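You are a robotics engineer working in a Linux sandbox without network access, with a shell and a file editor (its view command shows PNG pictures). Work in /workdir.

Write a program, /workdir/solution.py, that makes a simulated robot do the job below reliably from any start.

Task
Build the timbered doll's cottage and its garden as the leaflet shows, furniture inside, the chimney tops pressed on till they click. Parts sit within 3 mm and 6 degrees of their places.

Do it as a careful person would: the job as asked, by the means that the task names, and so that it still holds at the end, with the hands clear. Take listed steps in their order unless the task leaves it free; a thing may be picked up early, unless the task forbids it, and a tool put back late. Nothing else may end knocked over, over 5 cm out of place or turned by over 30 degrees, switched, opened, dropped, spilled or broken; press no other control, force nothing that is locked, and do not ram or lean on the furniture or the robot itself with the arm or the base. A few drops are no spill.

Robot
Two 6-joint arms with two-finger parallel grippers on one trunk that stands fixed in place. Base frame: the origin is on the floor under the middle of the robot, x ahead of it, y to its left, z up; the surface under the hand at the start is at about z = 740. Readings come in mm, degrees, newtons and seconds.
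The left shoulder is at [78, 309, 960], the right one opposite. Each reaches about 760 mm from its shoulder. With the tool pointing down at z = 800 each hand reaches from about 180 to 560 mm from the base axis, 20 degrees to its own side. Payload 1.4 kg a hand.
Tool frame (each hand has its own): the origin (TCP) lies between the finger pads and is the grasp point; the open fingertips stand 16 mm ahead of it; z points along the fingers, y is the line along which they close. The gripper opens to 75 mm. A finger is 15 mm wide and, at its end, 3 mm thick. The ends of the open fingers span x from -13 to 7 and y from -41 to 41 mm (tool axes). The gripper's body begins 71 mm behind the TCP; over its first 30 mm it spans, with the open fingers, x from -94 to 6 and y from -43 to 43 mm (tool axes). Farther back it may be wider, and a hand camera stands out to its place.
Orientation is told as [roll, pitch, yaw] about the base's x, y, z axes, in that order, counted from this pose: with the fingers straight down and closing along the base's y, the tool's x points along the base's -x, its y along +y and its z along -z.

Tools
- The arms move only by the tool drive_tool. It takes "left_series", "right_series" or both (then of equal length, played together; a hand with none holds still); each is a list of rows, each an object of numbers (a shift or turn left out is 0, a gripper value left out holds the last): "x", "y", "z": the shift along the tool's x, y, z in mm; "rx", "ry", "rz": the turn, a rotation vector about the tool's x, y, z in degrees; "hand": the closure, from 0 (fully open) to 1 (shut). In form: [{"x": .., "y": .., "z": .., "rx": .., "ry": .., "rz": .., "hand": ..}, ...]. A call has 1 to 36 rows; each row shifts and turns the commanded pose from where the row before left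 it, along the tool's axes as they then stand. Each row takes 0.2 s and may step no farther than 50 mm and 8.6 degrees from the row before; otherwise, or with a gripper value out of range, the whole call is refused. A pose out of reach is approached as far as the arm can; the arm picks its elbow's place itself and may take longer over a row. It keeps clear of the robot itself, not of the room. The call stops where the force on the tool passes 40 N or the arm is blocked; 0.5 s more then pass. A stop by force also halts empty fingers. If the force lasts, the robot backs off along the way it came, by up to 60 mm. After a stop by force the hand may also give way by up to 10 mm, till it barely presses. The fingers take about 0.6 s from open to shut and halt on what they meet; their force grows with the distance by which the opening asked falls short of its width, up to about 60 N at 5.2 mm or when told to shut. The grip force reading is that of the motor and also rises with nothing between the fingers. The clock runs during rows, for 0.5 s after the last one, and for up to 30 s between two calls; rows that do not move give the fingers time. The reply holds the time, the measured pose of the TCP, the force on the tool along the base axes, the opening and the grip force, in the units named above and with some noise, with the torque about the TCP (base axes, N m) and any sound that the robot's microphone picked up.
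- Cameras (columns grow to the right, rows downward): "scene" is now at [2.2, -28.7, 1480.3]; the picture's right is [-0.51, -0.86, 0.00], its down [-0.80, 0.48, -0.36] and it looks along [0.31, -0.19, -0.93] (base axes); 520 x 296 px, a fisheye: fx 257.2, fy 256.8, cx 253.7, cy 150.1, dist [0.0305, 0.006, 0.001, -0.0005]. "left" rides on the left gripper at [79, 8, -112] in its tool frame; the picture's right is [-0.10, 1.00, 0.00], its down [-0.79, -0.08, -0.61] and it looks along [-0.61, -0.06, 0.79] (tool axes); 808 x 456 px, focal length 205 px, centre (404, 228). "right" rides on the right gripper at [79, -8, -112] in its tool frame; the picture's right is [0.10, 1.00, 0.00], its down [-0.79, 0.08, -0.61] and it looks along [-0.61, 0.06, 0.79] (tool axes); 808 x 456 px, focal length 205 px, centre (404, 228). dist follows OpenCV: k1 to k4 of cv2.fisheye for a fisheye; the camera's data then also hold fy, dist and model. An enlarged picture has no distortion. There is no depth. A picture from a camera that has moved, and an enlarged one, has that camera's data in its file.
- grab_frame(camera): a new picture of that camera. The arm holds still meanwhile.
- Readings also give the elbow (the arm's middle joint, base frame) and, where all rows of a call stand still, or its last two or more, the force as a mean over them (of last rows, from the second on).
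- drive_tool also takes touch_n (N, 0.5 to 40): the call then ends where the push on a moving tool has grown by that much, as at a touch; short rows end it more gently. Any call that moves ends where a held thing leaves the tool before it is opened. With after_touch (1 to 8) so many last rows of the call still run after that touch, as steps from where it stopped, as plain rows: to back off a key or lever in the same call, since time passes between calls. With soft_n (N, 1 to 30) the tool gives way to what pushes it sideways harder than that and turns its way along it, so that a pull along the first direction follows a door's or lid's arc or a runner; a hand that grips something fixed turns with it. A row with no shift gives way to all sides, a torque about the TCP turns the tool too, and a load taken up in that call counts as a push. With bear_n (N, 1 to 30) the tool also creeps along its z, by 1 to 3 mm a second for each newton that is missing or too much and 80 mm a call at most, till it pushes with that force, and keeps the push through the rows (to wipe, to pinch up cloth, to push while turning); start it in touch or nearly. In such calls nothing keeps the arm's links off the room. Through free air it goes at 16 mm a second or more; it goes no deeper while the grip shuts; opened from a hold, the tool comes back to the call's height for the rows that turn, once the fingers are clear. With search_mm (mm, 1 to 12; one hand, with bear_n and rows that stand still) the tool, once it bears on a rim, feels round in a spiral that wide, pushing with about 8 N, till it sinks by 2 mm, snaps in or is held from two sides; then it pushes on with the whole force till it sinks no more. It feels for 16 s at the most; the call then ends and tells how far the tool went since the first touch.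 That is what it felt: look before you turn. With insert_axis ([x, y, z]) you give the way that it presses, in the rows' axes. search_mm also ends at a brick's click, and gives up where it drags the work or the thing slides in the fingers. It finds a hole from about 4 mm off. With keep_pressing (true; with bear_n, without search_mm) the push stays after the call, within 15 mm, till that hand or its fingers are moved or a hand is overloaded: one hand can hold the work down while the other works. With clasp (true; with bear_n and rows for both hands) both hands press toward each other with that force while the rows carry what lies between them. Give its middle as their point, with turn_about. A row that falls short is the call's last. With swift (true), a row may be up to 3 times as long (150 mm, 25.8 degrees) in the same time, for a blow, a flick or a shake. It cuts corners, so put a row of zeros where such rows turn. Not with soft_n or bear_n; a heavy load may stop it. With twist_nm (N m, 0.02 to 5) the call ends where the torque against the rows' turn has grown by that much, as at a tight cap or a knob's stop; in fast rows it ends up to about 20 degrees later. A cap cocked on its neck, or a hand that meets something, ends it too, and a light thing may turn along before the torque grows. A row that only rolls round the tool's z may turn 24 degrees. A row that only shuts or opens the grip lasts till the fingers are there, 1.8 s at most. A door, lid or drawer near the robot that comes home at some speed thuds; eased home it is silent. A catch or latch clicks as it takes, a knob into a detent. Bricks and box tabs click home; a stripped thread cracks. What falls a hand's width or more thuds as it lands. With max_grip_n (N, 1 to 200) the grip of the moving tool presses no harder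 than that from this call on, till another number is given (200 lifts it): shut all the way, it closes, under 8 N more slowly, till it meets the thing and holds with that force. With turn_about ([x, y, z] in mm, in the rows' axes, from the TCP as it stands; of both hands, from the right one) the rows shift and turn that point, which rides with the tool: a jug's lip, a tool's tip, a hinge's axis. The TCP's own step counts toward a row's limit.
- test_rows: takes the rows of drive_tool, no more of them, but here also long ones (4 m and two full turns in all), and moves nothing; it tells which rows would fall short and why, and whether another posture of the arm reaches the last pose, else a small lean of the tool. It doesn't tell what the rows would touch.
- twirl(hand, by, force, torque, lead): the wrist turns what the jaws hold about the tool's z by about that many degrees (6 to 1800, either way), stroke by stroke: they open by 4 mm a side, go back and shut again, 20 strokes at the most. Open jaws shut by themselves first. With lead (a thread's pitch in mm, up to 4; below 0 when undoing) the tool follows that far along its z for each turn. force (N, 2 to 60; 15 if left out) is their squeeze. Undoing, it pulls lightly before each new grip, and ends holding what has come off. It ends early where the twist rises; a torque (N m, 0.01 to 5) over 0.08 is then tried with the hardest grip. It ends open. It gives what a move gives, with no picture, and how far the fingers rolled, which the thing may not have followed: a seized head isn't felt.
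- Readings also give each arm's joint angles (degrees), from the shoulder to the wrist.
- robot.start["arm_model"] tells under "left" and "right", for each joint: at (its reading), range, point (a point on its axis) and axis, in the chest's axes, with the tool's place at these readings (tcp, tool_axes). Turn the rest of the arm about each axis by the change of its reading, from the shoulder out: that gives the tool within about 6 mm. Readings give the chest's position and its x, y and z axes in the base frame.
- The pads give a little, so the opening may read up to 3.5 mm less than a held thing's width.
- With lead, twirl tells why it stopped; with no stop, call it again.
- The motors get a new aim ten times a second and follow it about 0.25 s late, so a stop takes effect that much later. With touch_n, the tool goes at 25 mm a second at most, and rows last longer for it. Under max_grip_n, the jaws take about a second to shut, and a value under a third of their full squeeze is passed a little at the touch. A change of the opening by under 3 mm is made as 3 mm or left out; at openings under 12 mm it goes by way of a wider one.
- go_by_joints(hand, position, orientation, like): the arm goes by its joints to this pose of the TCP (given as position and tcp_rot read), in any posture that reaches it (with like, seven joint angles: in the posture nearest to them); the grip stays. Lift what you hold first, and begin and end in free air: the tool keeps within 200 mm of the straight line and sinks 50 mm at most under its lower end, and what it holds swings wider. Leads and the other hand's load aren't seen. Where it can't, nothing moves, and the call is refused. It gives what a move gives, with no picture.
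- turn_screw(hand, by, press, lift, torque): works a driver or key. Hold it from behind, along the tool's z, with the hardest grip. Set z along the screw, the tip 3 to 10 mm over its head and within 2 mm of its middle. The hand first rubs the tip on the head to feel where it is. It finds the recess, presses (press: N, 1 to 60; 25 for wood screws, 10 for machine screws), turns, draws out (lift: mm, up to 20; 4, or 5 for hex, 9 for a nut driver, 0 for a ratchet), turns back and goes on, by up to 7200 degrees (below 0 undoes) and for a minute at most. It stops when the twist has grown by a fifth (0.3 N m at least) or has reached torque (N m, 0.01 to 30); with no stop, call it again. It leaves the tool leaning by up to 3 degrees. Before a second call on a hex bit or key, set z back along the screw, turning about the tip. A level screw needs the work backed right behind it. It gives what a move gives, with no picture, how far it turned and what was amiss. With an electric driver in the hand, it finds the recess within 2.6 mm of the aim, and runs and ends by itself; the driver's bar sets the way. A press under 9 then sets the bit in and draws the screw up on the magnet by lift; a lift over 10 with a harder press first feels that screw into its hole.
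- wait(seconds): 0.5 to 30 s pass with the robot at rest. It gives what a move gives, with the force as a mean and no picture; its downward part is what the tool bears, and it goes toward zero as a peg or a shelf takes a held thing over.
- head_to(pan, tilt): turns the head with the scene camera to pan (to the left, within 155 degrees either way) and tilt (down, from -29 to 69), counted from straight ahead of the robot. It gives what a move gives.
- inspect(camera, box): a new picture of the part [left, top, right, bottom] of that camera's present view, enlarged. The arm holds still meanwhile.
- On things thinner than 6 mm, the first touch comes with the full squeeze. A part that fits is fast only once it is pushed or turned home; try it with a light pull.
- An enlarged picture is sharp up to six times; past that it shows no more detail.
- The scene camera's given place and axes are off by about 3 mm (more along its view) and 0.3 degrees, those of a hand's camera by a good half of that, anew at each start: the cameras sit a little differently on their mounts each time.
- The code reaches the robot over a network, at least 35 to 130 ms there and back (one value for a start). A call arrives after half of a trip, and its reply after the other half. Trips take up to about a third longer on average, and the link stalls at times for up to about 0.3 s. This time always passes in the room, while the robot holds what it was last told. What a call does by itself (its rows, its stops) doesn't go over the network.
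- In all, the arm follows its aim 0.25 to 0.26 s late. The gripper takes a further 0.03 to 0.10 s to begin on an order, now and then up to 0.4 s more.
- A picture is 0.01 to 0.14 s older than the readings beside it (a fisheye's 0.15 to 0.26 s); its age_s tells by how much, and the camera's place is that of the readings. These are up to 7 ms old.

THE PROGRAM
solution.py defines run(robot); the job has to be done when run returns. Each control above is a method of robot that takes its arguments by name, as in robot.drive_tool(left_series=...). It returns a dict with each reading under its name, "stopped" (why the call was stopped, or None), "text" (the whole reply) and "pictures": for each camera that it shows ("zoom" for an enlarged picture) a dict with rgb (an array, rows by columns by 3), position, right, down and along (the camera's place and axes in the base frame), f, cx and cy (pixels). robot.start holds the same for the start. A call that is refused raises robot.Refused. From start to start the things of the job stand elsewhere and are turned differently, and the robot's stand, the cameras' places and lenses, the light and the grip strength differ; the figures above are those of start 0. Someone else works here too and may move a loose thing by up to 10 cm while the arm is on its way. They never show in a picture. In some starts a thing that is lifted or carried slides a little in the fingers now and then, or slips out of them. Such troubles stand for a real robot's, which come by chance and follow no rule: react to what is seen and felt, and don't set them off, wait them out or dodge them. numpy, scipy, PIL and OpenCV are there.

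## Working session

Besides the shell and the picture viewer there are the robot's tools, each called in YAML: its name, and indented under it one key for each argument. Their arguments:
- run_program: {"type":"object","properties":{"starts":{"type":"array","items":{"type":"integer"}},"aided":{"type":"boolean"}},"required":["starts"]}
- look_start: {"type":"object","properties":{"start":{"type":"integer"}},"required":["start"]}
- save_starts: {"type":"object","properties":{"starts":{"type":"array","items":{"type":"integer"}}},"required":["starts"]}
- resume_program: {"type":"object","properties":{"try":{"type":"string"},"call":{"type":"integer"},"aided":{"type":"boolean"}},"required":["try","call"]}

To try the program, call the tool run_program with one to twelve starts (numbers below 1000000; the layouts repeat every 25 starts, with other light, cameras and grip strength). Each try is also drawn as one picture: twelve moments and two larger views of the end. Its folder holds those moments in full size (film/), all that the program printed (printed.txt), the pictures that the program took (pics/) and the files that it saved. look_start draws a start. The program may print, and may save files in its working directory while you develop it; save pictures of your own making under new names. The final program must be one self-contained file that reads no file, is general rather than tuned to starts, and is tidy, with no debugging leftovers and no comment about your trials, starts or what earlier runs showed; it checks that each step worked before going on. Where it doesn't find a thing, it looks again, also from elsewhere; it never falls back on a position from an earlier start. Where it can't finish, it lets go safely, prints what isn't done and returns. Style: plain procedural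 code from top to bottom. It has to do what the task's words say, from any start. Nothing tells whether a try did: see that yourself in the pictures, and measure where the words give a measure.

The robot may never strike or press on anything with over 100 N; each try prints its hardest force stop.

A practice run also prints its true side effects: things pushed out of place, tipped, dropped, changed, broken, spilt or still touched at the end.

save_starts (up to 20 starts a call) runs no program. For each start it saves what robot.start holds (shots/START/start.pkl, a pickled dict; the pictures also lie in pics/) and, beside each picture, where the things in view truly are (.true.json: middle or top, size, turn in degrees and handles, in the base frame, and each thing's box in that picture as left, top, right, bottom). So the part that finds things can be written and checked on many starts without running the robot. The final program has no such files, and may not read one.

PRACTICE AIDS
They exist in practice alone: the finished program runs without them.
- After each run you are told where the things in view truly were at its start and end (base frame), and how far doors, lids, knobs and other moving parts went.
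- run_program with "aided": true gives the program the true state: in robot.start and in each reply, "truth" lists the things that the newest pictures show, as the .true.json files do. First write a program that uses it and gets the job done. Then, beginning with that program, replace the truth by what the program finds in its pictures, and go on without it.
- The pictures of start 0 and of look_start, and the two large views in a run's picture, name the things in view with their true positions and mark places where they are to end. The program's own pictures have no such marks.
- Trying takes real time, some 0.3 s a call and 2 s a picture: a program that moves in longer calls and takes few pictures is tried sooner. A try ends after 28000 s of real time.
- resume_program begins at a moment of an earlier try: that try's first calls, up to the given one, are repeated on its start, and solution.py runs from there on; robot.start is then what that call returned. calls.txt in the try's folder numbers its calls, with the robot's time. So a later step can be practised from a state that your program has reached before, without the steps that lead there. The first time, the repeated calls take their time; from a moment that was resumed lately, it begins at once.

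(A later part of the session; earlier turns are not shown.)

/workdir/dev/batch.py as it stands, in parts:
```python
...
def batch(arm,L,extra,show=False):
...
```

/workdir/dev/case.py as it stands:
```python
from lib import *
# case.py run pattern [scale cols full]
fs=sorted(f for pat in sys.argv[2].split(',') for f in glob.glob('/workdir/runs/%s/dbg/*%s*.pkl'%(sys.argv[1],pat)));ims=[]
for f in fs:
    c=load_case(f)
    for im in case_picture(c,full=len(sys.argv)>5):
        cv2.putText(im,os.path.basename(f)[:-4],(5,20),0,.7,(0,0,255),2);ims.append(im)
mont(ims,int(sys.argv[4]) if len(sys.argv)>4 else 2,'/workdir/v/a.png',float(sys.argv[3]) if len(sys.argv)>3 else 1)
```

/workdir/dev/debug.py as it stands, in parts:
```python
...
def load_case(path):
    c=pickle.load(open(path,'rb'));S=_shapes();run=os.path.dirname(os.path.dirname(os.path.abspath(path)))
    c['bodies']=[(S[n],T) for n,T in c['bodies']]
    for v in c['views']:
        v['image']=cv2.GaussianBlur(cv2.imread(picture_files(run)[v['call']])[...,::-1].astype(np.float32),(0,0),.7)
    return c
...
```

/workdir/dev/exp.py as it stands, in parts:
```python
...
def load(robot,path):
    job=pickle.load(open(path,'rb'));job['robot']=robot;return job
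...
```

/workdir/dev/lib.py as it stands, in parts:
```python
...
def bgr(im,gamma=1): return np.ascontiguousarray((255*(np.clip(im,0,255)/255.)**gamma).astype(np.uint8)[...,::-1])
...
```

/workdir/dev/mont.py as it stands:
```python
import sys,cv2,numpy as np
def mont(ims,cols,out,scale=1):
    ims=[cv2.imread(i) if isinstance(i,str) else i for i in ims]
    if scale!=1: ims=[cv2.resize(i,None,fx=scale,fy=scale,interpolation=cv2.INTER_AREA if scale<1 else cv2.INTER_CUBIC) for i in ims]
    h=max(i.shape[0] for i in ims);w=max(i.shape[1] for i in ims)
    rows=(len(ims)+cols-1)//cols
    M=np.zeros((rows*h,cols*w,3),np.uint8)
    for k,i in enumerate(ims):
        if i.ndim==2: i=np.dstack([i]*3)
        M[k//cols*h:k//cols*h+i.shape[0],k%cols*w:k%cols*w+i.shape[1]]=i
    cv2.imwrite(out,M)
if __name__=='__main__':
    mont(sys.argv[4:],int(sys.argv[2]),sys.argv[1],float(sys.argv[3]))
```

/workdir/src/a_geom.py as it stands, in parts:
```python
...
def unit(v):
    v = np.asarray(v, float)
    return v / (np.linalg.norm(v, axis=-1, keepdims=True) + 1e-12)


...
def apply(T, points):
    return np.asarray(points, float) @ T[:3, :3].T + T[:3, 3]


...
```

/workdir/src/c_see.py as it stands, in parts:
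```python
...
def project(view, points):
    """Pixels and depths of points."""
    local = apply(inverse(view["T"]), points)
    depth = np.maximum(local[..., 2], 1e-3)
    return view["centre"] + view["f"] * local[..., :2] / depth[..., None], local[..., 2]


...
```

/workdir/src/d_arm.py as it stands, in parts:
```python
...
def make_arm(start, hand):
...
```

```bash
cd /workdir; cat > dev/t.py <<'E'
from batch import *
for r in ('033_start1','033_start0','033_start13'):
    arms,L=pickle.load(open(f'/workdir/runs/{r}/looks.pkl','rb'))
    for h in HANDS:
        LL=[o for o in L if o['hand']==h and o['found']>.55]
        print(r,h,len(LL))
        for ex in ([],['len'],['scale'],['gain'],['sin'],['lin'],['tool'],['geo'],['bl']) if r=='033_start1' else ([],['len'],['scale'],['gain']): batch(arms[h],LL,ex)
E
python3 dev/t.py | cut -c1-260
```

```text
033_start1 left 49
   [] ev 1301 med chi 28.1 max 273 off [-0.43  0.99  0.17  4.7  -1.18 -4.72] sag [ 0.    0.01  0.17 -0.07  1.6  -0.  ] bl [0.17 0.07 0.06 0.02 0.02 0.02] []
   ['len'] ev 880 med chi 13.6 max 555 off [-0.74  1.11 -3.62  7.88 -1.12 -4.94] sag [ 0.    0.01  0.14  0.2   0.96 -0.  ] bl  [-3.17 -5.06 -1.29]
   ['scale'] ev 899 med chi 11.9 max 492 off [-0.73  0.88 -2.84  7.06 -1.15 -4.94] sag [ 0.    0.03  0.18  0.2   0.94 -0.  ] bl  [-1.41]
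   ['gain'] ev 1032 med chi 17.3 max 400 off [-0.52  4.33 -1.28  4.71 -1.18 -4.83] sag [ 0.   -0.33  0.43  0.08 -0.06 -0.  ] bl  [-0.29  1.61 -0.77  0.07 -0.74  0.04]
   ['sin'] ev 898 med chi 10.4 max 611 off [-0.59  1.03  2.83  3.25 -0.95 -4.75] sag [ 0.   -0.07  0.14  0.6   0.28 -0.  ] bl  [-0.3  -0.2  -1.08  0.93 -0.69  0.03  0.13  0.88 -2.49  0.88 -0.23 -0.07]
   ['lin'] ev 841 med chi 9.2 max 628 off [-0.51  0.62 -2.52  7.31 -1.26 -4.7 ] sag [0.   0.03 0.12 0.2  1.04 0.  ] bl  [-2.6  -0.95 -0.25  0.23 -1.2  -0.12  0.16 -0.31 -0.55]
   ['tool'] ev 1314 med chi 25.5 max 237 off [-0.39  1.01 -0.08  4.73 -1.17 -3.58] sag [ 0.    0.01  0.21 -0.11  1.83 -0.  ] bl  [0.14 2.42 2.4  0.   0.   0.02]
   ['geo'] ev 858 med chi 10.0 max 574 off [-0.54  0.98 -3.15  7.96 -1.23 -4.81] sag [0.   0.02 0.04 0.36 0.7  0.  ] bl  [-3.68  0.32 -0.19 -0.06 -4.23  0.32  0.1  -0.33 -1.82  0.32  0.13  0.08 -0.17 -0.58 -0.1  -0.05]
   ['bl'] ev 1271 med chi 22.0 max 301 off [-0.43  1.    0.17  4.16 -1.18 -4.73] sag [ 0.    0.01  0.17 -0.36  0.58 -0.  ] bl  [ 0.    0.02  0.    0.81  0.41 -0.  ]
033_start1 right 35
   [] ev 445 med chi 5.3 max 64 off [-0.4   0.04 -0.33  4.48 -2.28 -0.82] sag [0.   0.03 0.06 0.03 0.22 0.  ] bl [ 0.17 -0.01 -0.07 -0.02  0.13  0.01] []
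   ['len'] ev 442 med chi 4.8 max 55 off [-0.39  0.36  0.07  4.49 -2.28 -0.79] sag [ 0.    0.   -0.03  0.08  0.23  0.  ] bl  [ 1.92 -0.97 -0.25]
   ['scale'] ev 447 med chi 5.2 max 64 off [-0.39 -0.12 -0.09  4.43 -2.29 -0.79] sag [0.   0.04 0.05 0.03 0.25 0.  ] bl  [0.2]
   ['gain'] ev 436 med chi 4.9 max 58 off [-0.28  0.97 -0.27  4.15 -2.35 -0.8 ] sag [ 0.    0.01 -0.01  0.46 -0.05  0.  ] bl  [-0.22  0.23  0.29  0.43 -0.32  0.06]
   ['sin'] ev 427 med chi 3.7 max 51 off [-0.09  0.53 -0.08  4.34 -2.47 -0.79] sag [ 0.    0.03 -0.    0.45  0.1   0.  ] bl  [-0.32  0.11  0.3   0.59 -0.25  0.05 -0.19  0.08 -0.23 -0.18  0.16  0.17]
   ['lin'] ev 451 med chi 4.7 max 52 off [-0.42  0.55  0.11  4.06 -2.39 -0.76] sag [0.   0.   0.02 0.02 0.23 0.  ] bl  [ 0.85  0.19  0.   -0.02 -0.21 -1.01 -0.49  0.1   0.24]
   ['tool'] ev 455 med chi 5.1 max 60 off [-0.42 -0.23 -0.21  4.57 -2.28 -0.58] sag [ 0.    0.04  0.05 -0.    0.06  0.  ] bl  [ 0.76 -1.06 -1.77 -0.   -0.   -0.  ]
   ['geo'] ev 397 med chi 2.5 max 57 off [-0.37  0.8  -0.01  3.84 -2.41 -0.87] sag [0.   0.01 0.   0.18 0.59 0.  ] bl  [ 1.79  0.17 -0.22 -0.15 -0.33  0.17 -0.09 -0.08  0.49  0.17  0.2   0.03  1.22  1.25 -0.04 -0.54]
   ['bl'] ev 444 med chi 4.9 max 63 off [-0.4   0.04 -0.32  4.75 -2.27 -0.81] sag [0.   0.03 0.06 0.1  0.08 0.  ] bl  [ 0.    0.   -0.01 -0.33  0.08  0.  ]
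033_start0 left 44
   [] ev 450 med chi 4.8 max 33 off [ 0.33  0.36  0.55 -2.52  1.97  0.32] sag [0.   0.04 0.02 0.34 0.57 0.  ] bl [ 0.13  0.03 -0.01 -0.04  0.05  0.01] []
   ['len'] ev 444 med chi 4.3 max 29 off [ 0.32  0.68  0.5  -2.46  1.99  0.29] sag [ 0.    0.02 -0.02  0.37  0.53  0.  ] bl  [ 0.54 -0.98 -1.11]
   ['scale'] ev 452 med chi 4.7 max 35 off [ 0.33  0.34  0.59 -2.5   1.97  0.32] sag [0.   0.04 0.01 0.34 0.54 0.  ] bl  [-0.11]
   ['gain'] ev 471 med chi 4.9 max 31 off [ 0.36  0.57  0.06 -2.39  1.95  0.32] sag [0.   0.03 0.08 0.23 0.56 0.  ] bl  [-0.11  0.1   0.08 -0.12 -0.02  0.01]
033_start0 right 44
   [] ev 474 med chi 4.5 max 77 off [-0.1   0.1  -0.14 -3.37 -0.42 -3.52] sag [0.   0.05 0.05 0.32 0.79 0.  ] bl [0.13 0.02 0.04 0.   0.07 0.02] []
   ['len'] ev 478 med chi 4.7 max 76 off [-0.1   0.19 -0.21 -3.27 -0.41 -3.51] sag [0.   0.04 0.03 0.33 0.76 0.  ] bl  [-0.01 -0.9  -0.12]
   ['scale'] ev 477 med chi 4.4 max 77 off [-0.1   0.05 -0.17 -3.3  -0.41 -3.51] sag [0.   0.05 0.04 0.32 0.77 0.  ] bl  [-0.11]
   ['gain'] ev 492 med chi 4.6 max 77 off [-0.08  1.04 -0.25 -3.62 -0.44 -3.5 ] sag [ 0.   -0.04  0.09  0.45  0.18  0.  ] bl  [-0.09  0.53  0.01  0.24 -0.35 -0.  ]
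033_start13 left 77
   [] ev 626 med chi 5.3 max 33 off [ 0.55 -0.74 -0.05 -1.68  2.6   2.7 ] sag [0.   0.05 0.07 0.14 0.64 0.  ] bl [ 0.13  0.03 -0.01 -0.02  0.03  0.03] []
   ['len'] ev 613 med chi 5.0 max 32 off [ 0.55 -0.55 -0.02 -1.6   2.62  2.69] sag [0.   0.03 0.02 0.18 0.56 0.  ] bl  [ 0.22 -1.21  0.01]
   ['scale'] ev 627 med chi 4.8 max 35 off [ 0.55 -0.72  0.02 -1.73  2.61  2.69] sag [0.   0.05 0.05 0.17 0.61 0.  ] bl  [-0.1]
   ['gain'] ev 639 med chi 4.7 max 26 off [ 0.59 -1.    0.19 -1.92  2.6   2.71] sag [0.   0.09 0.02 0.35 0.68 0.  ] bl  [-0.07 -0.24  0.1   0.31  0.02 -0.02]
033_start13 right 79
   [] ev 876 med chi 8.0 max 39 off [ 0.75  0.27  0.33 -2.66  2.07 -2.31] sag [ 0.    0.05 -0.05  0.33  0.95  0.  ] bl [ 0.12  0.02 -0.02 -0.02  0.05  0.02] []
   ['len'] ev 888 med chi 7.7 max 39 off [ 0.75  0.31  0.29 -2.67  2.08 -2.32] sag [ 0.    0.05 -0.05  0.32  0.96  0.  ] bl  [-0.01  0.05 -0.22]
   ['scale'] ev 882 med chi 8.1 max 39 off [ 0.75  0.27  0.33 -2.66  2.07 -2.31] sag [ 0.    0.05 -0.05  0.32  0.96  0.  ] bl  [0.]
   ['gain'] ev 905 med chi 8.1 max 37 off [ 0.74  0.23  0.45 -2.72  2.07 -2.31] sag [ 0.    0.05 -0.08  0.43  0.86 -0.  ] bl  [ 0.02 -0.01  0.02  0.1  -0.03 -0.02]
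```

```bash
cd /workdir; cat > dev/t.py <<'E'
from batch import *
arms,L=pickle.load(open(f'/workdir/runs/033_start1/looks.pkl','rb'))
LL=[o for o in L if o['hand']=='left' and o['found']>.55]
batch(arms['left'],LL,[],True)
E
python3 dev/t.py | cut -c1-200; grep -n "MISHAP\|REPLY" runs/033_start1/log.txt | cut -c1-200 | head
```

```text
   [] ev 1301 med chi 28.1 max 273 off [-0.43  0.99  0.17  4.7  -1.18 -4.72] sag [ 0.    0.01  0.17 -0.07  1.6  -0.  ] bl [0.17 0.07 0.06 0.02 0.02 0.02] []
       8 [ 0.19 -0.54 -0.99] [ 0.09 -0.02 -0.03] 9 [ -1.   3. 114.  36.  66.  68.] [ 0.   6.   5.6  0.9  0.2 -0. ]
       9 [ 0.12 -0.56 -0.55] [ 0.12 -0.    0.  ] 7 [ -1.   3. 114.  36.  66.  68.] [ 0.   6.   5.6  0.9  0.2 -0. ]
       11 [ 0.92  0.35 -1.26] [-0.08 -0.04 -0.09] 25 [ 22.  -6. 124.  28.  83.  44.] [0.  4.9 5.8 1.1 0.1 0. ]
       12 [ 0.74  0.32 -1.61] [-0.1  -0.09 -0.06] 28 [ 22.  -6. 124.  28.  83.  44.] [0.  4.9 5.8 1.1 0.1 0. ]
       14 [ 0.22 -0.48 -0.2 ] [ 0.05 -0.1   0.06] 4 [ 16.  -5. 121.  28.  80. -56.] [0.  5.1 5.8 1.1 0.1 0. ]
       15 [ 0.71 -0.76  0.32] [ 0.13 -0.02  0.05] 12 [ 16.  -5. 121.  28.  80. -56.] [0.  5.1 5.8 1.1 0.1 0. ]
       17 [0.11 0.96 0.66] [-0.07 -0.08 -0.14] 7 [33. 11. 92. 51. 93. 84.] [ 0.   7.3  5.7  0.9 -0.   0. ]
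       18 [0.51 1.14 1.4 ] [-0.15  0.03 -0.13] 18 [33. 11. 92. 51. 93. 84.] [ 0.   7.3  5.7  0.9 -0.   0. ]
       20 [-0.22 -0.41 -0.94] [ 0.07 -0.2  -0.03] 8 [ 16.   2. 111.  38.  79. -16.] [0.  6.  5.7 1.  0.1 0. ]
       21 [ 0.41 -0.28  0.16] [ 0.13 -0.   -0.05] 5 [ 16.   2. 111.  38.  79. -16.] [0.  6.  5.7 1.  0.1 0. ]
       23 [ 0.65 -0.06  0.49] [-0.02  0.03  0.  ] 3 [ 33.  14.  89.  51. 100. -90.] [ 0.   7.6  5.7  0.9 -0.1 -0. ]
       24 [ 0.62 -0.52  0.73] [0.08 0.03 0.04] 8 [ 33.  14.  89.  51. 100. -90.] [ 0.   7.6  5.7  0.9 -0.1 -0. ]
       47 [ 2.51 -2.68 -0.23] [0.4  0.44 0.09] 8 [-46.  15. 102.  54.  82.  98.] [ 0.   7.2  5.2  0.5  0.1 -0. ]
       48 [ 2.78  0.34 -0.72] [-0.16  0.49  0.13] 6 [-46.  15. 102.  54.  82.  98.] [ 0.   7.2  5.2  0.5  0.1 -0. ]
       49 [-0.68 -2.44 -2.44] [ 0.46 -0.3   0.08] 6 [-46.  15. 102.  54.  82.  98.] [ 0.   7.2  5.2  0.5  0.1 -0. ]
       51 [ 0.71 -1.21 -0.45] [ 0.22 -0.09 -0.02] 16 [-22.  16. 103.  58.  79.  93.] [ 0.   7.1  5.   0.4  0.1 -0. ]
       52 [ 0.72 -0.95 -0.5 ] [ 0.16 -0.11 -0.04] 14 [-22.  16. 103.  58.  79.  93.] [ 0.   7.1  5.   0.4  0.1 -0. ]
       53 [ 2.32 -1.64  0.25] [0.21 0.19 0.08] 18 [-22.  16. 103.  58.  79.  93.] [ 0.   7.1  5.   0.4  0.1 -0. ]
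       55 [ 1.87 -0.18  0.79] [-0.04 -0.07 -0.03] 39 [11. 25. 90. 59. 78. 96.] [ 0.   8.5  5.1  0.4  0.1 -0. ]
       56 [ 0.92 -0.35  0.65] [ 0.03 -0.22 -0.09] 13 [11. 25. 90. 59. 78. 96.] [ 0.   8.5  5.1  0.4  0.1 -0. ]
       57 [ 2.15 -0.58  0.62] [-0.02 -0.08 -0.08] 45 [11. 25. 90. 59. 78. 96.] [ 0.   8.5  5.1  0.4  0.1 -0. ]
       58 [ 2.37 -0.84  0.46] [-0.   -0.05 -0.06] 53 [11. 25. 90. 59. 78. 96.] [ 0.   8.5  5.1  0.4  0.1 -0. ]
       75 [ 2.17 -1.58  0.03] [ 0.15 -0.18  0.08] 69 [-15.  46.  75.  62.  96. -25.] [ 0.  10.4  4.7  0.1 -0.1 -0. ]
       76 [ 1.59 -2.05  3.39] [0.17 0.22 0.17] 11 [-15.  46.  75.  62.  96. -25.] [ 0.  10.4  4.7  0.1 -0.1 -0. ]
       86 [ 0.13  0.18 -0.11] [0.04 0.2  0.03] 7 [ 14.  56.  58.  58.  81. 108.] [ 0.  11.8  5.2  0.5  0.1 -0. ]
       88 [-0.13  0.38 -0.14] [-0.02  0.13  0.01] 5 [ 14.  56.  58.  58.  81. 108.] [ 0.  11.8  5.2  0.5  0.1 -0. ]
       93 [-0.41  1.08  1.  ] [-0.16 -0.01 -0.1 ] 15 [ 14.  57.  57.  58.  81. 108.] [ 0.  11.9  5.2  0.5  0.1 -0. ]
       96 [-1.07  1.17  1.93] [-0.46  0.01 -0.09] 45 [ 14.  58.  58.  56.  81. 108.] [ 0.  11.9  5.1  0.5  0.1 -0. ]
       101 [-1.15  0.26 -0.12] [-0.12 -0.02  0.22] 19 [ 13.  56.  55.  62.  80. 107.] [ 0.  11.7  5.2  0.5  0.1 -0. ]
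       106 [ 0.35 -1.69  1.5 ] [ 0.13  0.13 -0.02] 31 [-21.  49.  70.  49.  73. -68.] [ 0.  11.1  5.2  0.6  0.2  0. ]
       107 [-0.77 -2.29  0.95] [ 0.22 -0.3  -0.  ] 49 [-21.  49.  70.  49.  73. -68.] [ 0.  11.1  5.2  0.6  0.2  0. ]
       119 [-1.55  0.66 -0.02] [ 0.16 -0.08 -0.06] 33 [ 32.  58.  54.  44. 101.  35.] [ 0.  12.3  5.6  0.9 -0.1  0. ]
       121 [-1.28  0.68 -0.01] [0.04 0.09 0.09] 26 [ 32.  58.  54.  44. 101.  35.] [ 0.  12.3  5.6  0.9 -0.1  0. ]
       126 [-0.94  1.17  0.46] [0.02 0.05 0.19] 34 [ 32.  59.  54.  43. 101.  35.] [ 0.  12.4  5.6  0.9 -0.1  0. ]
       134 [-0.61  0.63  0.97] [-0.05 -0.04  0.25] 29 [ 31.  58.  55.  42. 100.  35.] [ 0.  12.3  5.6  0.9 -0.1  0. ]
       140 [-0.6   1.38  0.99] [-0.05  0.01  0.21] 43 [ 31.  59.  55.  43. 101.  35.] [ 0.  12.4  5.6  0.9 -0.1  0. ]
       148 [-1.18  0.95  0.75] [ 0.   -0.05  0.22] 39 [ 32.  60.  52.  45. 102.  35.] [ 0.  12.5  5.6  0.9 -0.1  0. ]
       151 [-1.7   0.75  0.84] [0.14 0.01 0.16] 52 [ 32.  61.  53.  44. 102.  35.] [ 0.  12.5  5.6  0.9 -0.1  0. ]
       156 [-1.27  1.28 -0.56] [-0.04  0.14  0.17] 49 [ 33.  56.  54.  47. 102.  36.] [ 0.  12.2  5.6  0.9 -0.1  0. ]
       161 [-5.63  0.3  -0.19] [ 0.09 -0.04 -0.  ] 259 [ 13.  67.  42.  71. 110. -72.] [ 0.  12.3  5.   0.3 -0.2 -0. ]
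       162 [-5.98  0.33  0.15] [ 0.08 -0.16 -0.03] 226 [ 13.  67.  42.  71. 110. -72.] [ 0.  12.3  5.   0.3 -0.2 -0. ]
       163 [-5.87  0.03  0.2 ] [ 0.15 -0.14 -0.  ] 200 [ 13.  67.  42.  71. 110. -72.] [ 0.  12.3  5.   0.3 -0.2 -0. ]
       164 [-6.07  0.11  0.17] [ 0.13 -0.18 -0.05] 210 [ 13.  67.  42.  71. 110. -72.] [ 0.  12.3  5.   0.3 -0.2 -0. ]
       171 [ 1.26 -0.33 -0.76] [-0.23 -0.14 -0.09] 38 [ 48.  40.  73.  68. 110. -61.] [ 0.  10.   5.   0.2 -0.2 -0. ]
       173 [ 2.43 -1.98 -1.05] [-0.1  -0.33 -0.1 ] 123 [ 29.  33.  87.  67. 116. -49.] [ 0.   9.   4.6  0.  -0.3 -0. ]
       176 [-5.7   0.26 -0.54] [ 0.12 -0.03  0.  ] 273 [ 13.  66.  42.  71. 111. -72.] [ 0.  12.3  5.1  0.3 -0.2 -0. ]
       177 [-5.98  0.35 -0.29] [ 0.11 -0.1   0.  ] 221 [ 13.  66.  42.  71. 111. -72.] [ 0.  12.3  5.1  0.3 -0.2 -0. ]
       180 [-6.17 -0.03 -0.33] [ 0.21 -0.13 -0.01] 233 [ 13.  66.  42.  71. 111. -72.] [ 0.  12.3  5.1  0.3 -0.2 -0. ]
       184 [ 4.23 -1.34 11.09] [ 0.34 -0.28 -0.01] 196 [ 13.  66.  42.  71. 111. -72.] [ 0.  12.3  5.1  0.3 -0.2 -0. ]
155: 194    REPLY left stopped in row 6 (left hand): the force on the tool passed its limit at 40 N (the readings are from after the stop); the commanded pose is now the measured one ['stops so far: 1
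156: 194    MISHAP the left arm was stopped: stopped in row 6 (left hand): the force on the tool passed its limit at 40 N (the readings are from after the stop); the commanded pose is now the measured
159: 195    REPLY left None ['stops so far: 1, the hardest at 40 N']
160: 196    REPLY left stopped in row 5 (left hand): the force on the tool passed its limit at 40 N (the readings are from after the stop); the commanded pose is now the measured one ['stops so far: 2
161: 196    MISHAP the left arm was stopped: stopped in row 5 (left hand): the force on the tool passed its limit at 40 N (the readings are from after the stop); the commanded pose is now the measured
164: 197    REPLY left None ['stops so far: 2, the hardest at 40 N']
165: 198    REPLY left stopped in row 6 (left hand): the force on the tool passed its limit at 40 N (the readings are from after the stop); the commanded pose is now the measured one ['stops so far: 3
166: 198    MISHAP the left arm was stopped: stopped in row 6 (left hand): the force on the tool passed its limit at 40 N (the readings are from after the stop); the commanded pose is now the measured
169: 199    REPLY left None ['stops so far: 3, the hardest at 40 N']
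170: 200    REPLY left stopped in row 4 (left hand): the force on the tool passed its limit at 40 N (the readings are from after the stop); the commanded pose is now the measured one ['stops so far: 4
```

```bash
cd /workdir; cat > dev/t.py <<'E'
from batch import *
arms,L=pickle.load(open(f'/workdir/runs/033_start1/looks.pkl','rb'))
LL=[o for o in L if o['hand']=='left' and o['found']>.55]
print([(o['call'],round(o['found'],2)) for o in L if o['hand']=='left' and o['call']>156])
for sel in (lambda c:c<=156,lambda c:c<=101,lambda c:c<=58,lambda c:c>=75 and c!=184,lambda c:c!=184):
    print()
    for ex in ([],['len'],['scale'],['lin']): batch(arms['left'],[o for o in LL if sel(o['call'])],ex)
batch(arms['left'],[o for o in LL if o['call']!=184],['scale'],True)
E
python3 dev/t.py | cut -c1-180
```

```text
[(161, 0.7), (162, 0.57), (163, 0.62), (164, 0.63), (165, 0.27), (166, 0.45), (167, 0.51), (168, 0.29), (171, 0.87), (173, 0.74), (176, 0.76), (177, 0.73), (178, 0.34), (179, 0.29)

   [] ev 722 med chi 14.9 max 61 off [-0.29  0.68  0.77  3.95 -1.09 -4.63] sag [ 0.    0.02  0.2   0.02  1.08 -0.  ] bl [0.16 0.07 0.06 0.04 0.06 0.01] []
   ['len'] ev 446 med chi 6.3 max 35 off [-0.5   0.69  0.35  4.92 -1.07 -4.85] sag [ 0.    0.03 -0.    0.34  0.79  0.  ] bl  [-3.05  1.13 -5.24]
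   ['scale'] ev 480 med chi 7.9 max 37 off [-0.5   0.7  -1.46  5.44 -1.07 -4.84] sag [ 0.    0.03  0.26  0.17  0.68 -0.  ] bl  [-1.03]
   ['lin'] ev 463 med chi 5.9 max 36 off [-0.62  0.49 -1.35  5.58 -1.08 -4.94] sag [ 0.    0.03  0.25  0.11  0.52 -0.  ] bl  [-0.63  0.32  0.62 -0.46 -0.99 -0.52  0.86  0.12 -0.01]

   [] ev 415 med chi 5.8 max 91 off [-0.43  0.19 -0.39  5.1  -1.05 -4.81] sag [ 0.    0.05  0.24  0.08  0.98 -0.  ] bl [0.16 0.07 0.02 0.01 0.08 0.02] []
   ['len'] ev 331 med chi 3.6 max 59 off [-0.55  0.19  0.31  4.84 -1.06 -4.94] sag [ 0.    0.07  0.06  0.47  0.87 -0.  ] bl  [-3.51  2.24 -4.82]
   ['scale'] ev 371 med chi 6.0 max 58 off [-0.52  0.5  -1.5   5.53 -1.04 -4.9 ] sag [ 0.    0.04  0.28  0.17  0.79 -0.  ] bl  [-0.77]
   ['lin'] ev 347 med chi 3.6 max 59 off [-0.59 -0.1  -1.46  5.93 -1.14 -4.93] sag [ 0.    0.07  0.27  0.17  0.87 -0.  ] bl  [-0.71  0.1   1.22 -0.1  -0.41 -0.19  0.68 -0.12  0.16]

   [] ev 227 med chi 2.7 max 10 off [-0.55 -0.16 -0.48  5.72 -1.07 -4.93] sag [ 0.    0.05  0.16  0.24  0.6  -0.  ] bl [0.16 0.05 0.   0.01 0.11 0.02] []
   ['len'] ev 222 med chi 2.5 max 9 off [-0.54 -0.6   0.1   5.73 -1.09 -4.93] sag [ 0.    0.07  0.11  0.23  0.74 -0.  ] bl  [ 1.06  1.69 -0.53]
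   ['scale'] ev 225 med chi 2.6 max 9 off [-0.54 -0.58 -0.08  5.78 -1.09 -4.92] sag [ 0.    0.06  0.14  0.24  0.73 -0.  ] bl  [0.47]
   ['lin'] ev 235 med chi 2.1 max 8 off [-0.6  -0.44  0.36  5.45 -1.15 -4.95] sag [ 0.    0.06  0.11  0.17  0.73 -0.  ] bl  [ 0.52  0.11 -0.71 -0.61  0.36  0.19  0.67 -0.07  0.18]

   [] ev 642 med chi 16.2 max 314 off [-0.62 -2.44 -2.99 10.31 -1.41 -4.65] sag [ 0.    0.14 -0.05  0.42 -0.1  -0.  ] bl [0.24 0.05 0.08 0.   0.01 0.08] []
   ['len'] ev 346 med chi 5.0 max 37 off [-0.62  1.95 -3.79  7.67 -1.31 -4.73] sag [ 0.    0.03 -0.    0.32  0.4   0.  ] bl  [-7.73 -4.95  0.88]
   ['scale'] ev 371 med chi 5.6 max 40 off [-0.68  1.8  -4.36  8.63 -1.32 -4.78] sag [ 0.    0.01 -0.02  0.27  0.28  0.  ] bl  [-2.1]
   ['lin'] ev 377 med chi 4.1 max 28 off [-0.48  0.59 -3.03  7.87 -1.31 -4.57] sag [ 0.    0.1  -0.02  0.04  0.44  0.  ] bl  [-3.27 -0.36 -0.82  0.11 -1.72 -0.87  0.25 -0.09 -3.66]

   [] ev 1252 med chi 25.5 max 217 off [-0.45  1.12 -0.09  5.   -1.21 -4.72] sag [ 0.    0.01  0.17 -0.2   1.76 -0.  ] bl [0.17 0.07 0.06 0.02 0.01 0.03] []
   ['len'] ev 797 med chi 9.9 max 113 off [-0.76  1.13 -4.07  8.21 -1.12 -4.95] sag [ 0.    0.01  0.17  0.17  0.96 -0.  ] bl  [-3.2  -5.57 -1.  ]
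   ['scale'] ev 819 med chi 14.9 max 87 off [-0.76  0.9  -3.12  7.33 -1.15 -4.95] sag [ 0.    0.03  0.18  0.18  0.97 -0.  ] bl  [-1.47]
   ['lin'] ev 757 med chi 6.5 max 166 off [-0.51  0.62 -2.61  7.4  -1.25 -4.7 ] sag [0.   0.03 0.12 0.19 1.05 0.  ] bl  [-2.77 -0.99 -0.41  0.28 -1.22 -0.08  0.11 -0.32 -0.63]
   ['scale'] ev 819 med chi 14.9 max 87 off [-0.76  0.9  -3.12  7.33 -1.15 -4.95] sag [ 0.    0.03  0.18  0.18  0.97 -0.  ] bl  [-1.47]
       8 [-1.35  0.44 -0.79] [ 0.04  0.02 -0.05] 15 [ -1.   3. 114.  36.  66.  68.] [ 0.   6.   5.6  0.9  0.2 -0. ]
       9 [-1.42  0.42 -0.35] [ 0.07  0.04 -0.02] 20 [ -1.   3. 114.  36.  66.  68.] [ 0.   6.   5.6  0.9  0.2 -0. ]
       11 [-1.41  2.24 -1.76] [-0.13 -0.02 -0.15] 49 [ 22.  -6. 124.  28.  83.  44.] [0.  4.9 5.8 1.1 0.1 0. ]
       12 [-1.59  2.21 -2.11] [-0.15 -0.06 -0.12] 87 [ 22.  -6. 124.  28.  83.  44.] [0.  4.9 5.8 1.1 0.1 0. ]
       14 [-0.52  0.71 -0.37] [ 0.03  0.01 -0.03] 5 [ 16.  -5. 121.  28.  80. -56.] [0.  5.1 5.8 1.1 0.1 0. ]
       15 [-0.03  0.43  0.15] [ 0.11  0.09 -0.04] 6 [ 16.  -5. 121.  28.  80. -56.] [0.  5.1 5.8 1.1 0.1 0. ]
       17 [-0.08  0.39  0.48] [-0.05 -0.11 -0.19] 8 [33. 11. 92. 51. 93. 84.] [ 0.   7.3  5.7  0.9 -0.   0. ]
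       18 [0.32 0.57 1.21] [-0.13  0.   -0.18] 16 [33. 11. 92. 51. 93. 84.] [ 0.   7.3  5.7  0.9 -0.   0. ]
       20 [-0.5   0.76 -0.82] [ 0.06 -0.11 -0.11] 8 [ 16.   2. 111.  38.  79. -16.] [0.  6.  5.7 1.  0.1 0. ]
       21 [0.13 0.89 0.29] [ 0.12  0.09 -0.12] 15 [ 16.   2. 111.  38.  79. -16.] [0.  6.  5.7 1.  0.1 0. ]
       23 [ 2.46 -1.55  1.17] [ 0.01  0.05 -0.03] 48 [ 33.  14.  89.  51. 100. -90.] [ 0.   7.6  5.7  0.9 -0.1 -0. ]
       24 [ 2.43 -2.01  1.41] [0.11 0.05 0.01] 73 [ 33.  14.  89.  51. 100. -90.] [ 0.   7.6  5.7  0.9 -0.1 -0. ]
       47 [ 2.43 -1.36 -0.21] [0.06 0.41 0.05] 7 [-46.  15. 102.  54.  82.  98.] [ 0.   7.2  5.2  0.5  0.1 -0. ]
       48 [ 2.7   1.66 -0.71] [-0.49  0.46  0.09] 10 [-46.  15. 102.  54.  82.  98.] [ 0.   7.2  5.2  0.5  0.1 -0. ]
       49 [-0.76 -1.12 -2.43] [ 0.13 -0.33  0.04] 8 [-46.  15. 102.  54.  82.  98.] [ 0.   7.2  5.2  0.5  0.1 -0. ]
       51 [-0.56 -0.28  0.02] [ 0.11 -0.05 -0.  ] 4 [-22.  16. 103.  58.  79.  93.] [ 0.   7.1  5.   0.4  0.1 -0. ]
       52 [-0.56 -0.02 -0.03] [ 0.05 -0.07 -0.02] 2 [-22.  16. 103.  58.  79.  93.] [ 0.   7.1  5.   0.4  0.1 -0. ]
       53 [ 1.05 -0.71  0.72] [0.1  0.24 0.1 ] 5 [-22.  16. 103.  58.  79.  93.] [ 0.   7.1  5.   0.4  0.1 -0. ]
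       55 [0.44 0.19 0.71] [ 0.09  0.02 -0.03] 9 [11. 25. 90. 59. 78. 96.] [ 0.   8.5  5.1  0.4  0.1 -0. ]
       56 [-0.51  0.02  0.58] [ 0.16 -0.13 -0.09] 0 [11. 25. 90. 59. 78. 96.] [ 0.   8.5  5.1  0.4  0.1 -0. ]
       57 [ 0.71 -0.21  0.55] [ 0.11  0.02 -0.08] 8 [11. 25. 90. 59. 78. 96.] [ 0.   8.5  5.1  0.4  0.1 -0. ]
       58 [ 0.93 -0.47  0.39] [ 0.13  0.04 -0.06] 10 [11. 25. 90. 59. 78. 96.] [ 0.   8.5  5.1  0.4  0.1 -0. ]
       75 [2.18 0.42 0.27] [-0.01 -0.07  0.11] 41 [-15.  46.  75.  62.  96. -25.] [ 0.  10.4  4.7  0.1 -0.1 -0. ]
       76 [ 1.6  -0.05  3.64] [0.01 0.33 0.2 ] 3 [-15.  46.  75.  62.  96. -25.] [ 0.  10.4  4.7  0.1 -0.1 -0. ]
       86 [ 0.72 -0.86 -0.46] [0.17 0.21 0.01] 18 [ 14.  56.  58.  58.  81. 108.] [ 0.  11.8  5.2  0.5  0.1 -0. ]
       88 [ 0.46 -0.67 -0.5 ] [ 0.11  0.14 -0.01] 8 [ 14.  56.  58.  58.  81. 108.] [ 0.  11.8  5.2  0.5  0.1 -0. ]
       93 [0.18 0.   0.51] [-0.02  0.01 -0.12] 5 [ 14.  57.  57.  58.  81. 108.] [ 0.  11.9  5.2  0.5  0.1 -0. ]
       96 [-0.65  0.16  1.92] [-0.35 -0.03 -0.1 ] 41 [ 14.  58.  58.  56.  81. 108.] [ 0.  11.9  5.1  0.5  0.1 -0. ]
       101 [ 0.1  -0.94 -0.57] [0.01 0.03 0.21] 16 [ 13.  56.  55.  62.  80. 107.] [ 0.  11.7  5.2  0.5  0.1 -0. ]
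       106 [ 3.08 -0.2   1.78] [ 0.    0.27 -0.07] 58 [-21.  49.  70.  49.  73. -68.] [ 0.  11.1  5.2  0.6  0.2  0. ]
       107 [ 1.96 -0.8   1.22] [ 0.1  -0.16 -0.06] 54 [-21.  49.  70.  49.  73. -68.] [ 0.  11.1  5.2  0.6  0.2  0. ]
       119 [-0.18 -0.2  -0.47] [ 0.09 -0.11 -0.14] 8 [ 32.  58.  54.  44. 101.  35.] [ 0.  12.3  5.6  0.9 -0.1  0. ]
       121 [ 0.08 -0.18 -0.46] [-0.03  0.06  0.01] 4 [ 32.  58.  54.  44. 101.  35.] [ 0.  12.3  5.6  0.9 -0.1  0. ]
       126 [ 0.41  0.31 -0.12] [-0.07 -0.01  0.11] 6 [ 32.  59.  54.  43. 101.  35.] [ 0.  12.4  5.6  0.9 -0.1  0. ]
       134 [ 0.42 -0.35  0.26] [-0.13 -0.09  0.14] 12 [ 31.  58.  55.  42. 100.  35.] [ 0.  12.3  5.6  0.9 -0.1  0. ]
       140 [0.68 0.24 0.55] [-0.16 -0.08  0.11] 17 [ 31.  59.  55.  43. 101.  35.] [ 0.  12.4  5.6  0.9 -0.1  0. ]
       148 [ 0.4  -0.06  0.11] [-0.08 -0.11  0.14] 9 [ 32.  60.  52.  45. 102.  35.] [ 0.  12.5  5.6  0.9 -0.1  0. ]
       151 [-0.19 -0.19  0.54] [ 0.02 -0.1   0.09] 7 [ 32.  61.  53.  44. 102.  35.] [ 0.  12.5  5.6  0.9 -0.1  0. ]
       156 [ 0.63 -0.06 -0.86] [-0.17  0.02  0.09] 18 [ 33.  56.  54.  47. 102.  36.] [ 0.  12.2  5.6  0.9 -0.1  0. ]
       161 [-1.67  0.08 -0.31] [ 0.08 -0.01 -0.01] 26 [ 13.  67.  42.  71. 110. -72.] [ 0.  12.3  5.   0.3 -0.2 -0. ]
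       162 [-2.01  0.11  0.03] [ 0.07 -0.13 -0.04] 22 [ 13.  67.  42.  71. 110. -72.] [ 0.  12.3  5.   0.3 -0.2 -0. ]
       163 [-1.9  -0.19  0.08] [ 0.13 -0.11 -0.01] 17 [ 13.  67.  42.  71. 110. -72.] [ 0.  12.3  5.   0.3 -0.2 -0. ]
       164 [-2.11 -0.11  0.05] [ 0.12 -0.15 -0.05] 19 [ 13.  67.  42.  71. 110. -72.] [ 0.  12.3  5.   0.3 -0.2 -0. ]
       171 [ 0.76 -0.75 -0.66] [-0.01 -0.12 -0.07] 19 [ 48.  40.  73.  68. 110. -61.] [ 0.  10.   5.   0.2 -0.2 -0. ]
       173 [ 0.93 -0.22 -0.46] [ 0.02 -0.25 -0.11] 26 [ 29.  33.  87.  67. 116. -49.] [ 0.   9.   4.6  0.  -0.3 -0. ]
       176 [-1.58  0.03 -0.63] [ 0.09 -0.   -0.01] 27 [ 13.  66.  42.  71. 111. -72.] [ 0.  12.3  5.1  0.3 -0.2 -0. ]
       177 [-1.86  0.12 -0.38] [ 0.07 -0.08 -0.  ] 20 [ 13.  66.  42.  71. 111. -72.] [ 0.  12.3  5.1  0.3 -0.2 -0. ]
       180 [-2.05 -0.26 -0.42] [ 0.18 -0.11 -0.01] 23 [ 13.  66.  42.  71. 111. -72.] [ 0.  12.3  5.1  0.3 -0.2 -0. ]
```

```bash
cd /workdir; grep -n -B6 "found loft" runs/033_start0/log.txt | head -12; python3 dev/case.py '033_start*' loft_found,pot_found 0.5 4; 
```

```text
11-  50    patch 1042 [-75.25 384.13  -2.02]
12-  51        fireplace 1267 960 q 1.19 shown 1.00 found 0.74 [-80.97 382.98   0.24] [ 0.   -0.02  1.  ]
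13-  51    found fireplace [-80.97 382.98   0.24] [ 0.   -0.02  1.  ] -9
14-  53    patch 16623 [-203.71  223.96    0.  ]
15-  54        loft 19405 18804 q 1.31 shown 0.99 found 0.69 [-202.42  235.32   -0.09] [-0.01  0.    1.  ]
16-  54        loft 19405 16167 q 1.18 shown 0.99 found 0.84 [-202.39  235.31   -0.1 ] [ 0. -0.  1.]
17:  54    found loft [-202.42  235.32   -0.09] [-0.01  0.    1.  ] -180
```

View /workdir/v/a.png

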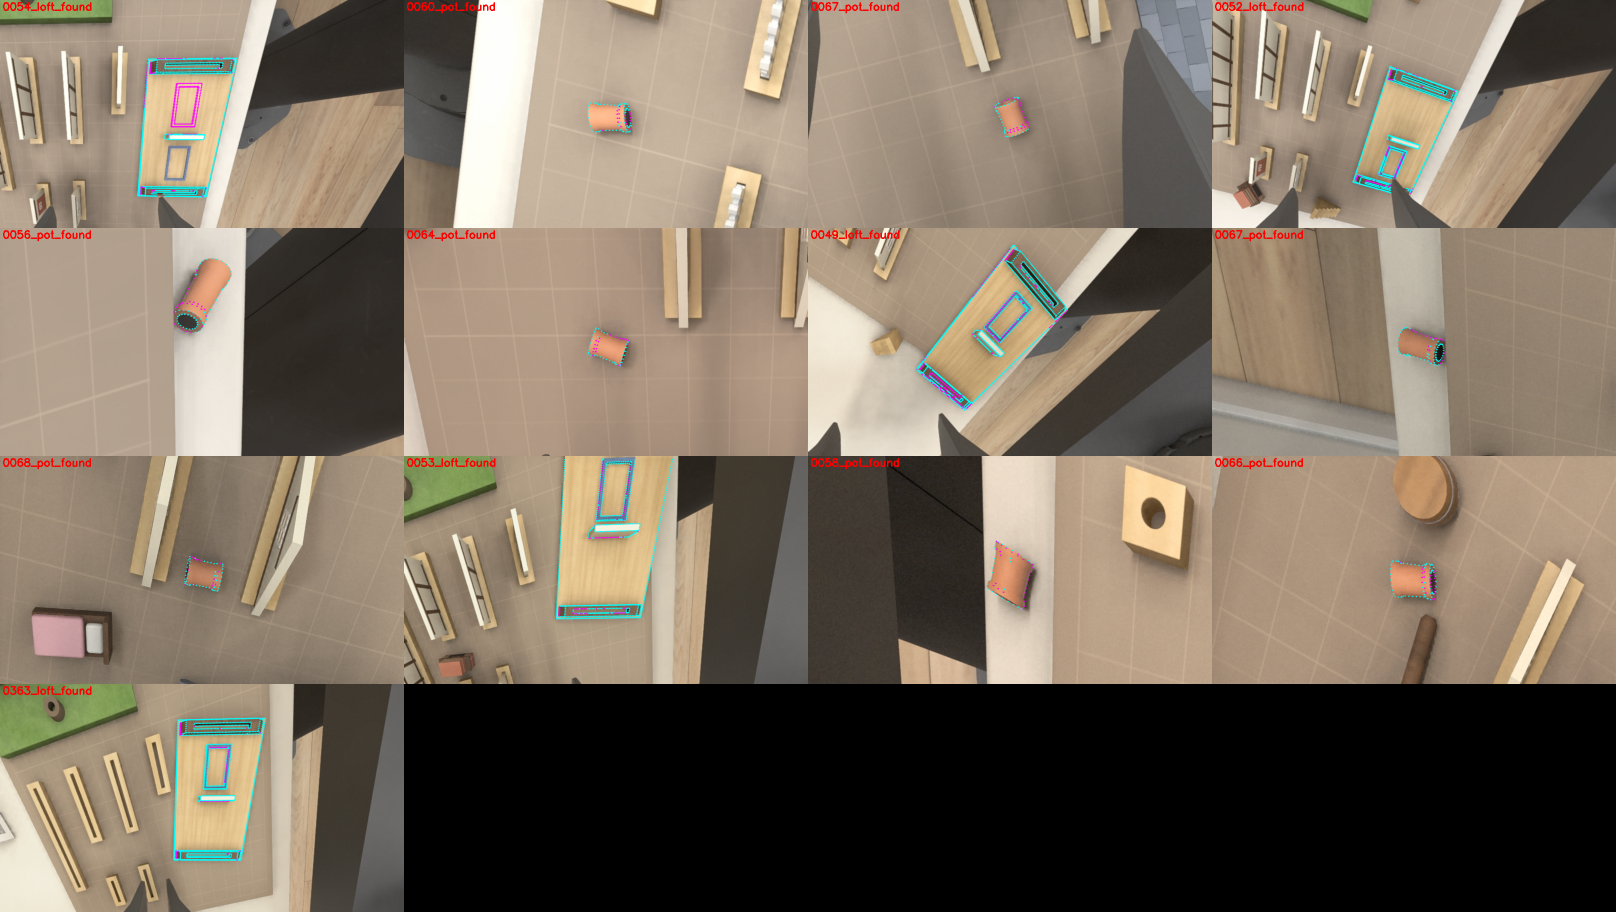

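```bash
cd /workdir; cat > dev/t.py <<'E'
from lib import *
for r in ('033_start1','033_start0','033_start13'):
    arms,L=pickle.load(open(f'/workdir/runs/{r}/looks.pkl','rb'))
    for lo,hi in ((0,210),(210,500),(500,900),(900,5000)):
        f=np.array([o['found'] for o in L if lo<o['f']<=hi]);print(r,lo,len(f),np.percentile(f,[0,5,10,25,50,90]) if len(f) else '')
st=pickle.load(open(f'/workdir/shots/0/start.pkl','rb'));a=make_arm(st,'left');print(a['range'])
E
python3 dev/t.py; grep -n "gone\|last look" runs/033_start*/log.txt | cut -c1-120 | head -50
```

```text
033_start1 0 20 [0.7  0.76 0.79 0.81 0.83 0.86]
033_start1 210 15 [0.34 0.35 0.36 0.66 0.87 0.91]
033_start1 500 20 [0.29 0.37 0.6  0.72 0.87 0.93]
033_start1 900 41 [0.27 0.33 0.44 0.7  0.77 0.89]
033_start0 0 20 [0.74 0.8  0.8  0.81 0.84 0.87]
033_start0 210 15 [0.78 0.78 0.8  0.85 0.89 0.92]
033_start0 500 20 [0.44 0.64 0.67 0.72 0.85 0.91]
033_start0 900 36 [0.   0.54 0.63 0.67 0.74 0.96]
033_start13 0 37 [0.75 0.76 0.77 0.82 0.85 0.92]
033_start13 210 11 [0.78 0.8  0.81 0.85 0.89 0.93]
033_start13 500 80 [0.43 0.51 0.54 0.69 0.76 0.91]
033_start13 900 37 [0.61 0.62 0.64 0.68 0.83 0.97]
[[-148.  173.]
 [ -88.  118.]
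 [   2.  175.]
 [ -88.   88.]
 [   2.  178.]
 [-118.  118.]]
runs/033_start0/log.txt:71:  90    last look 0.70 [ 1.1  -0.19 -0.13] [-0.04 -0.79  0.12]
runs/033_start0/log.txt:78: 107    last look 0.98 [-2.06 -2.36 -0.04] [-0.12 -0.12  1.82]
runs/033_start0/log.txt:97: 139    last look 0.79 [ 0.72  1.16 -0.24] [ 1.32 -0.04 -0.  ]
runs/033_start0/log.txt:104: 157    last look 0.59 [-0.7  -0.91 -0.3 ] [-0.27 -0.33 -0.7 ]
runs/033_start0/log.txt:134: 201    last look 0.85 [-0.05 -0.17  0.38] [-0.04  0.08  0.  ]
runs/033_start1/log.txt:57:  76    last look 0.95 [ 0.04  0.27 -0.42] [0.05 0.16 0.42]
runs/033_start1/log.txt:75: 107    last look 0.65 [ 0.78  0.98 -0.08] [ 0.69 -0.39  0.89]
runs/033_start1/log.txt:116: 161    gone long wall [ 33.6 232.    0. ]
runs/033_start1/log.txt:117: 161    gone door [-18.4 320.    0. ]
runs/033_start1/log.txt:130: 176    gone side wall [-18.4 200.    0. ]
runs/033_start1/log.txt:148: 185    last look 0.61 [-2.82 -0.05  0.  ] [ 0.01  1.99 -0.07]
runs/033_start13/log.txt:62:  78    last look 0.43 [-0.19  0.18  0.09] [ 0.68 -0.16 -0.2 ]
runs/033_start13/log.txt:103: 135    last look 0.63 [ 0.7  -0.11 -0.15] [ 0.25 -0.47 -0.56]
runs/033_start13/log.txt:109: 146    last look 0.57 [-0.04  0.42 -0.04] [-0.08  0.02 -0.13]
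runs/033_start13/log.txt:124: 174    last look 0.66 [ 0.11 -0.07  0.16] [-0.11  0.1   0.08]
runs/033_start13/log.txt:159: 230    last look 0.70 [-0.01  0.14 -0.  ] [ 0.11  0.14 -0.13]
runs/033_start13/log.txt:176: 259    last look 0.61 [0.04 0.01 0.02] [-0.25  0.02  0.18]
runs/033_start13/log.txt:196: 292    last look 0.67 [-0.12 -0.54 -0.07] [-0.3  -0.    0.08]
runs/033_start13/log.txt:229: 339    last look 0.63 [-0.04  0.15  0.01] [0.17 0.14 0.17]
runs/033_start13/log.txt:257: 381    last look 0.76 [ 0.02 -0.11  0.01] [-0.45  0.13  0.21]
runs/033_start5/log.txt:58:  75    last look 0.90 [-0.53  0.72  0.32] [ 0.41  0.53 -0.16]
runs/033_start5/log.txt:87: 117    last look 0.72 [ 0.54 -0.21  0.51] [ 0.65  0.77 -0.15]
runs/033_start5/log.txt:118: 162    last look 0.52 [-0.01 -0.09  0.  ] [-0.05  0.1  -0.02]
runs/033_start5/log.txt:134: 191    last look 0.61 [-0.24  0.04 -0.05] [0.1  0.25 0.04]
runs/033_start5/log.txt:153: 223    last look 0.61 [-0.09 -0.07  0.07] [-0.2   0.08  0.15]
runs/033_start5/log.txt:174: 257    last look 0.64 [-0.16 -0.53 -0.04] [-0.23  0.04  0.04]
runs/033_start5/log.txt:196: 292    last look 0.69 [-0.01 -0.42 -0.01] [-0.15  0.04  0.19]
runs/033_start5/log.txt:216: 326    last look 0.68 [-0.16  0.35  0.03] [0.39 0.18 0.03]
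runs/033_start5/log.txt:235: 358    last look 0.04 [ 0.27  0.1  -0.09] [-0.58  0.11  1.7 ]
runs/033_start5/log.txt:241: 369    last look 0.88 [ 0.46 -0.32  0.18] [-0.01  0.08 -0.1 ]
runs/033_start5/log.txt:268: 409    last look 0.73 [ 0.84 -0.23 -0.14] [-0.26 -0.02  0.04]
runs/033_start5/log.txt:289: 442    last look 0.80 [ 0.26 -0.25  0.14] [ 0.01 -0.17 -0.28]
runs/033_start5/log.txt:309: 473    last look 0.80 [ 0.15 -0.19  0.14] [ 0.09 -0.11 -0.1 ]
runs/033_start5/log.txt:327: 500    last look 0.69 [-0.26  0.02  0.26] [0.14 0.2  0.19]
runs/033_start5/log.txt:347: 530    last look 0.85 [-0.26  0.12 -0.21] [ 0.33  0.72 -0.05]
```

```bash
cd /workdir; cat dev/show.py; cat > dev/t.py <<'E'
from lib import *
ims=[]
for f in sorted(glob.glob('/workdir/runs/033_start*/dbg/*pot_found.pkl')):
    c=load_case(f);v=c['views'][0];p=project(v,apply(c['T'],[0,0,7.5]))[0]
    im=cv2.getRectSubPix(bgr(v['image'],.8),(140,140),(float(p[0]),float(p[1])));im=cv2.resize(im,None,fx=2.5,fy=2.5,interpolation=cv2.INTER_CUBIC)
    cv2.putText(im,'%.2f'%(c['T'][:3,2]@unit(v['T'][:3,3]-c['T'][:3,3])),(5,20),0,.7,(0,0,255),2);ims.append(im)
P=pickle.load(open('/workdir/runs/011_start5/pics.pkl','rb'))
for p in P:
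    if 'pot' in p.get('tag',''):
        im=bgr(np.asarray(p['rgb'],float),.8);ims.append(cv2.resize(im[228-110:228+110,404-110:404+110],(350,350),interpolation=cv2.INTER_CUBIC))
mont(ims,4,'/workdir/v/a.png',1)
E
python3 dev/t.py
```

```text
import sys; sys.path.insert(0,'/workdir/dev')
from lib import *
PP=pickle.load(open(sys.argv[1],'rb'));tags=sys.argv[2].split(',');w=int(sys.argv[3]);sc=float(sys.argv[4]);cols=int(sys.argv[5])
ims=[]
for i,p in enumerate(PP):
    if p['tag'] in tags or str(i) in tags:
        im=bgr(p['pic']['rgb'],.7);im=np.ascontiguousarray(im[:,404-w//2:404+w//2]);cv2.putText(im,str(i),(5,30),0,1,(255,0,0),2);ims.append(im)
mont(ims,cols,'v/a.png',sc)Traceback (most recent call last):
  File "/workdir/dev/t.py", line 10, in <module>
    im=bgr(np.asarray(p['rgb'],float),.8);ims.append(cv2.resize(im[228-110:228+110,404-110:404+110],(350,350),interpolation=cv2.INTER_CUBIC))
                      ~^^^^^^^
KeyError: 'rgb'
```

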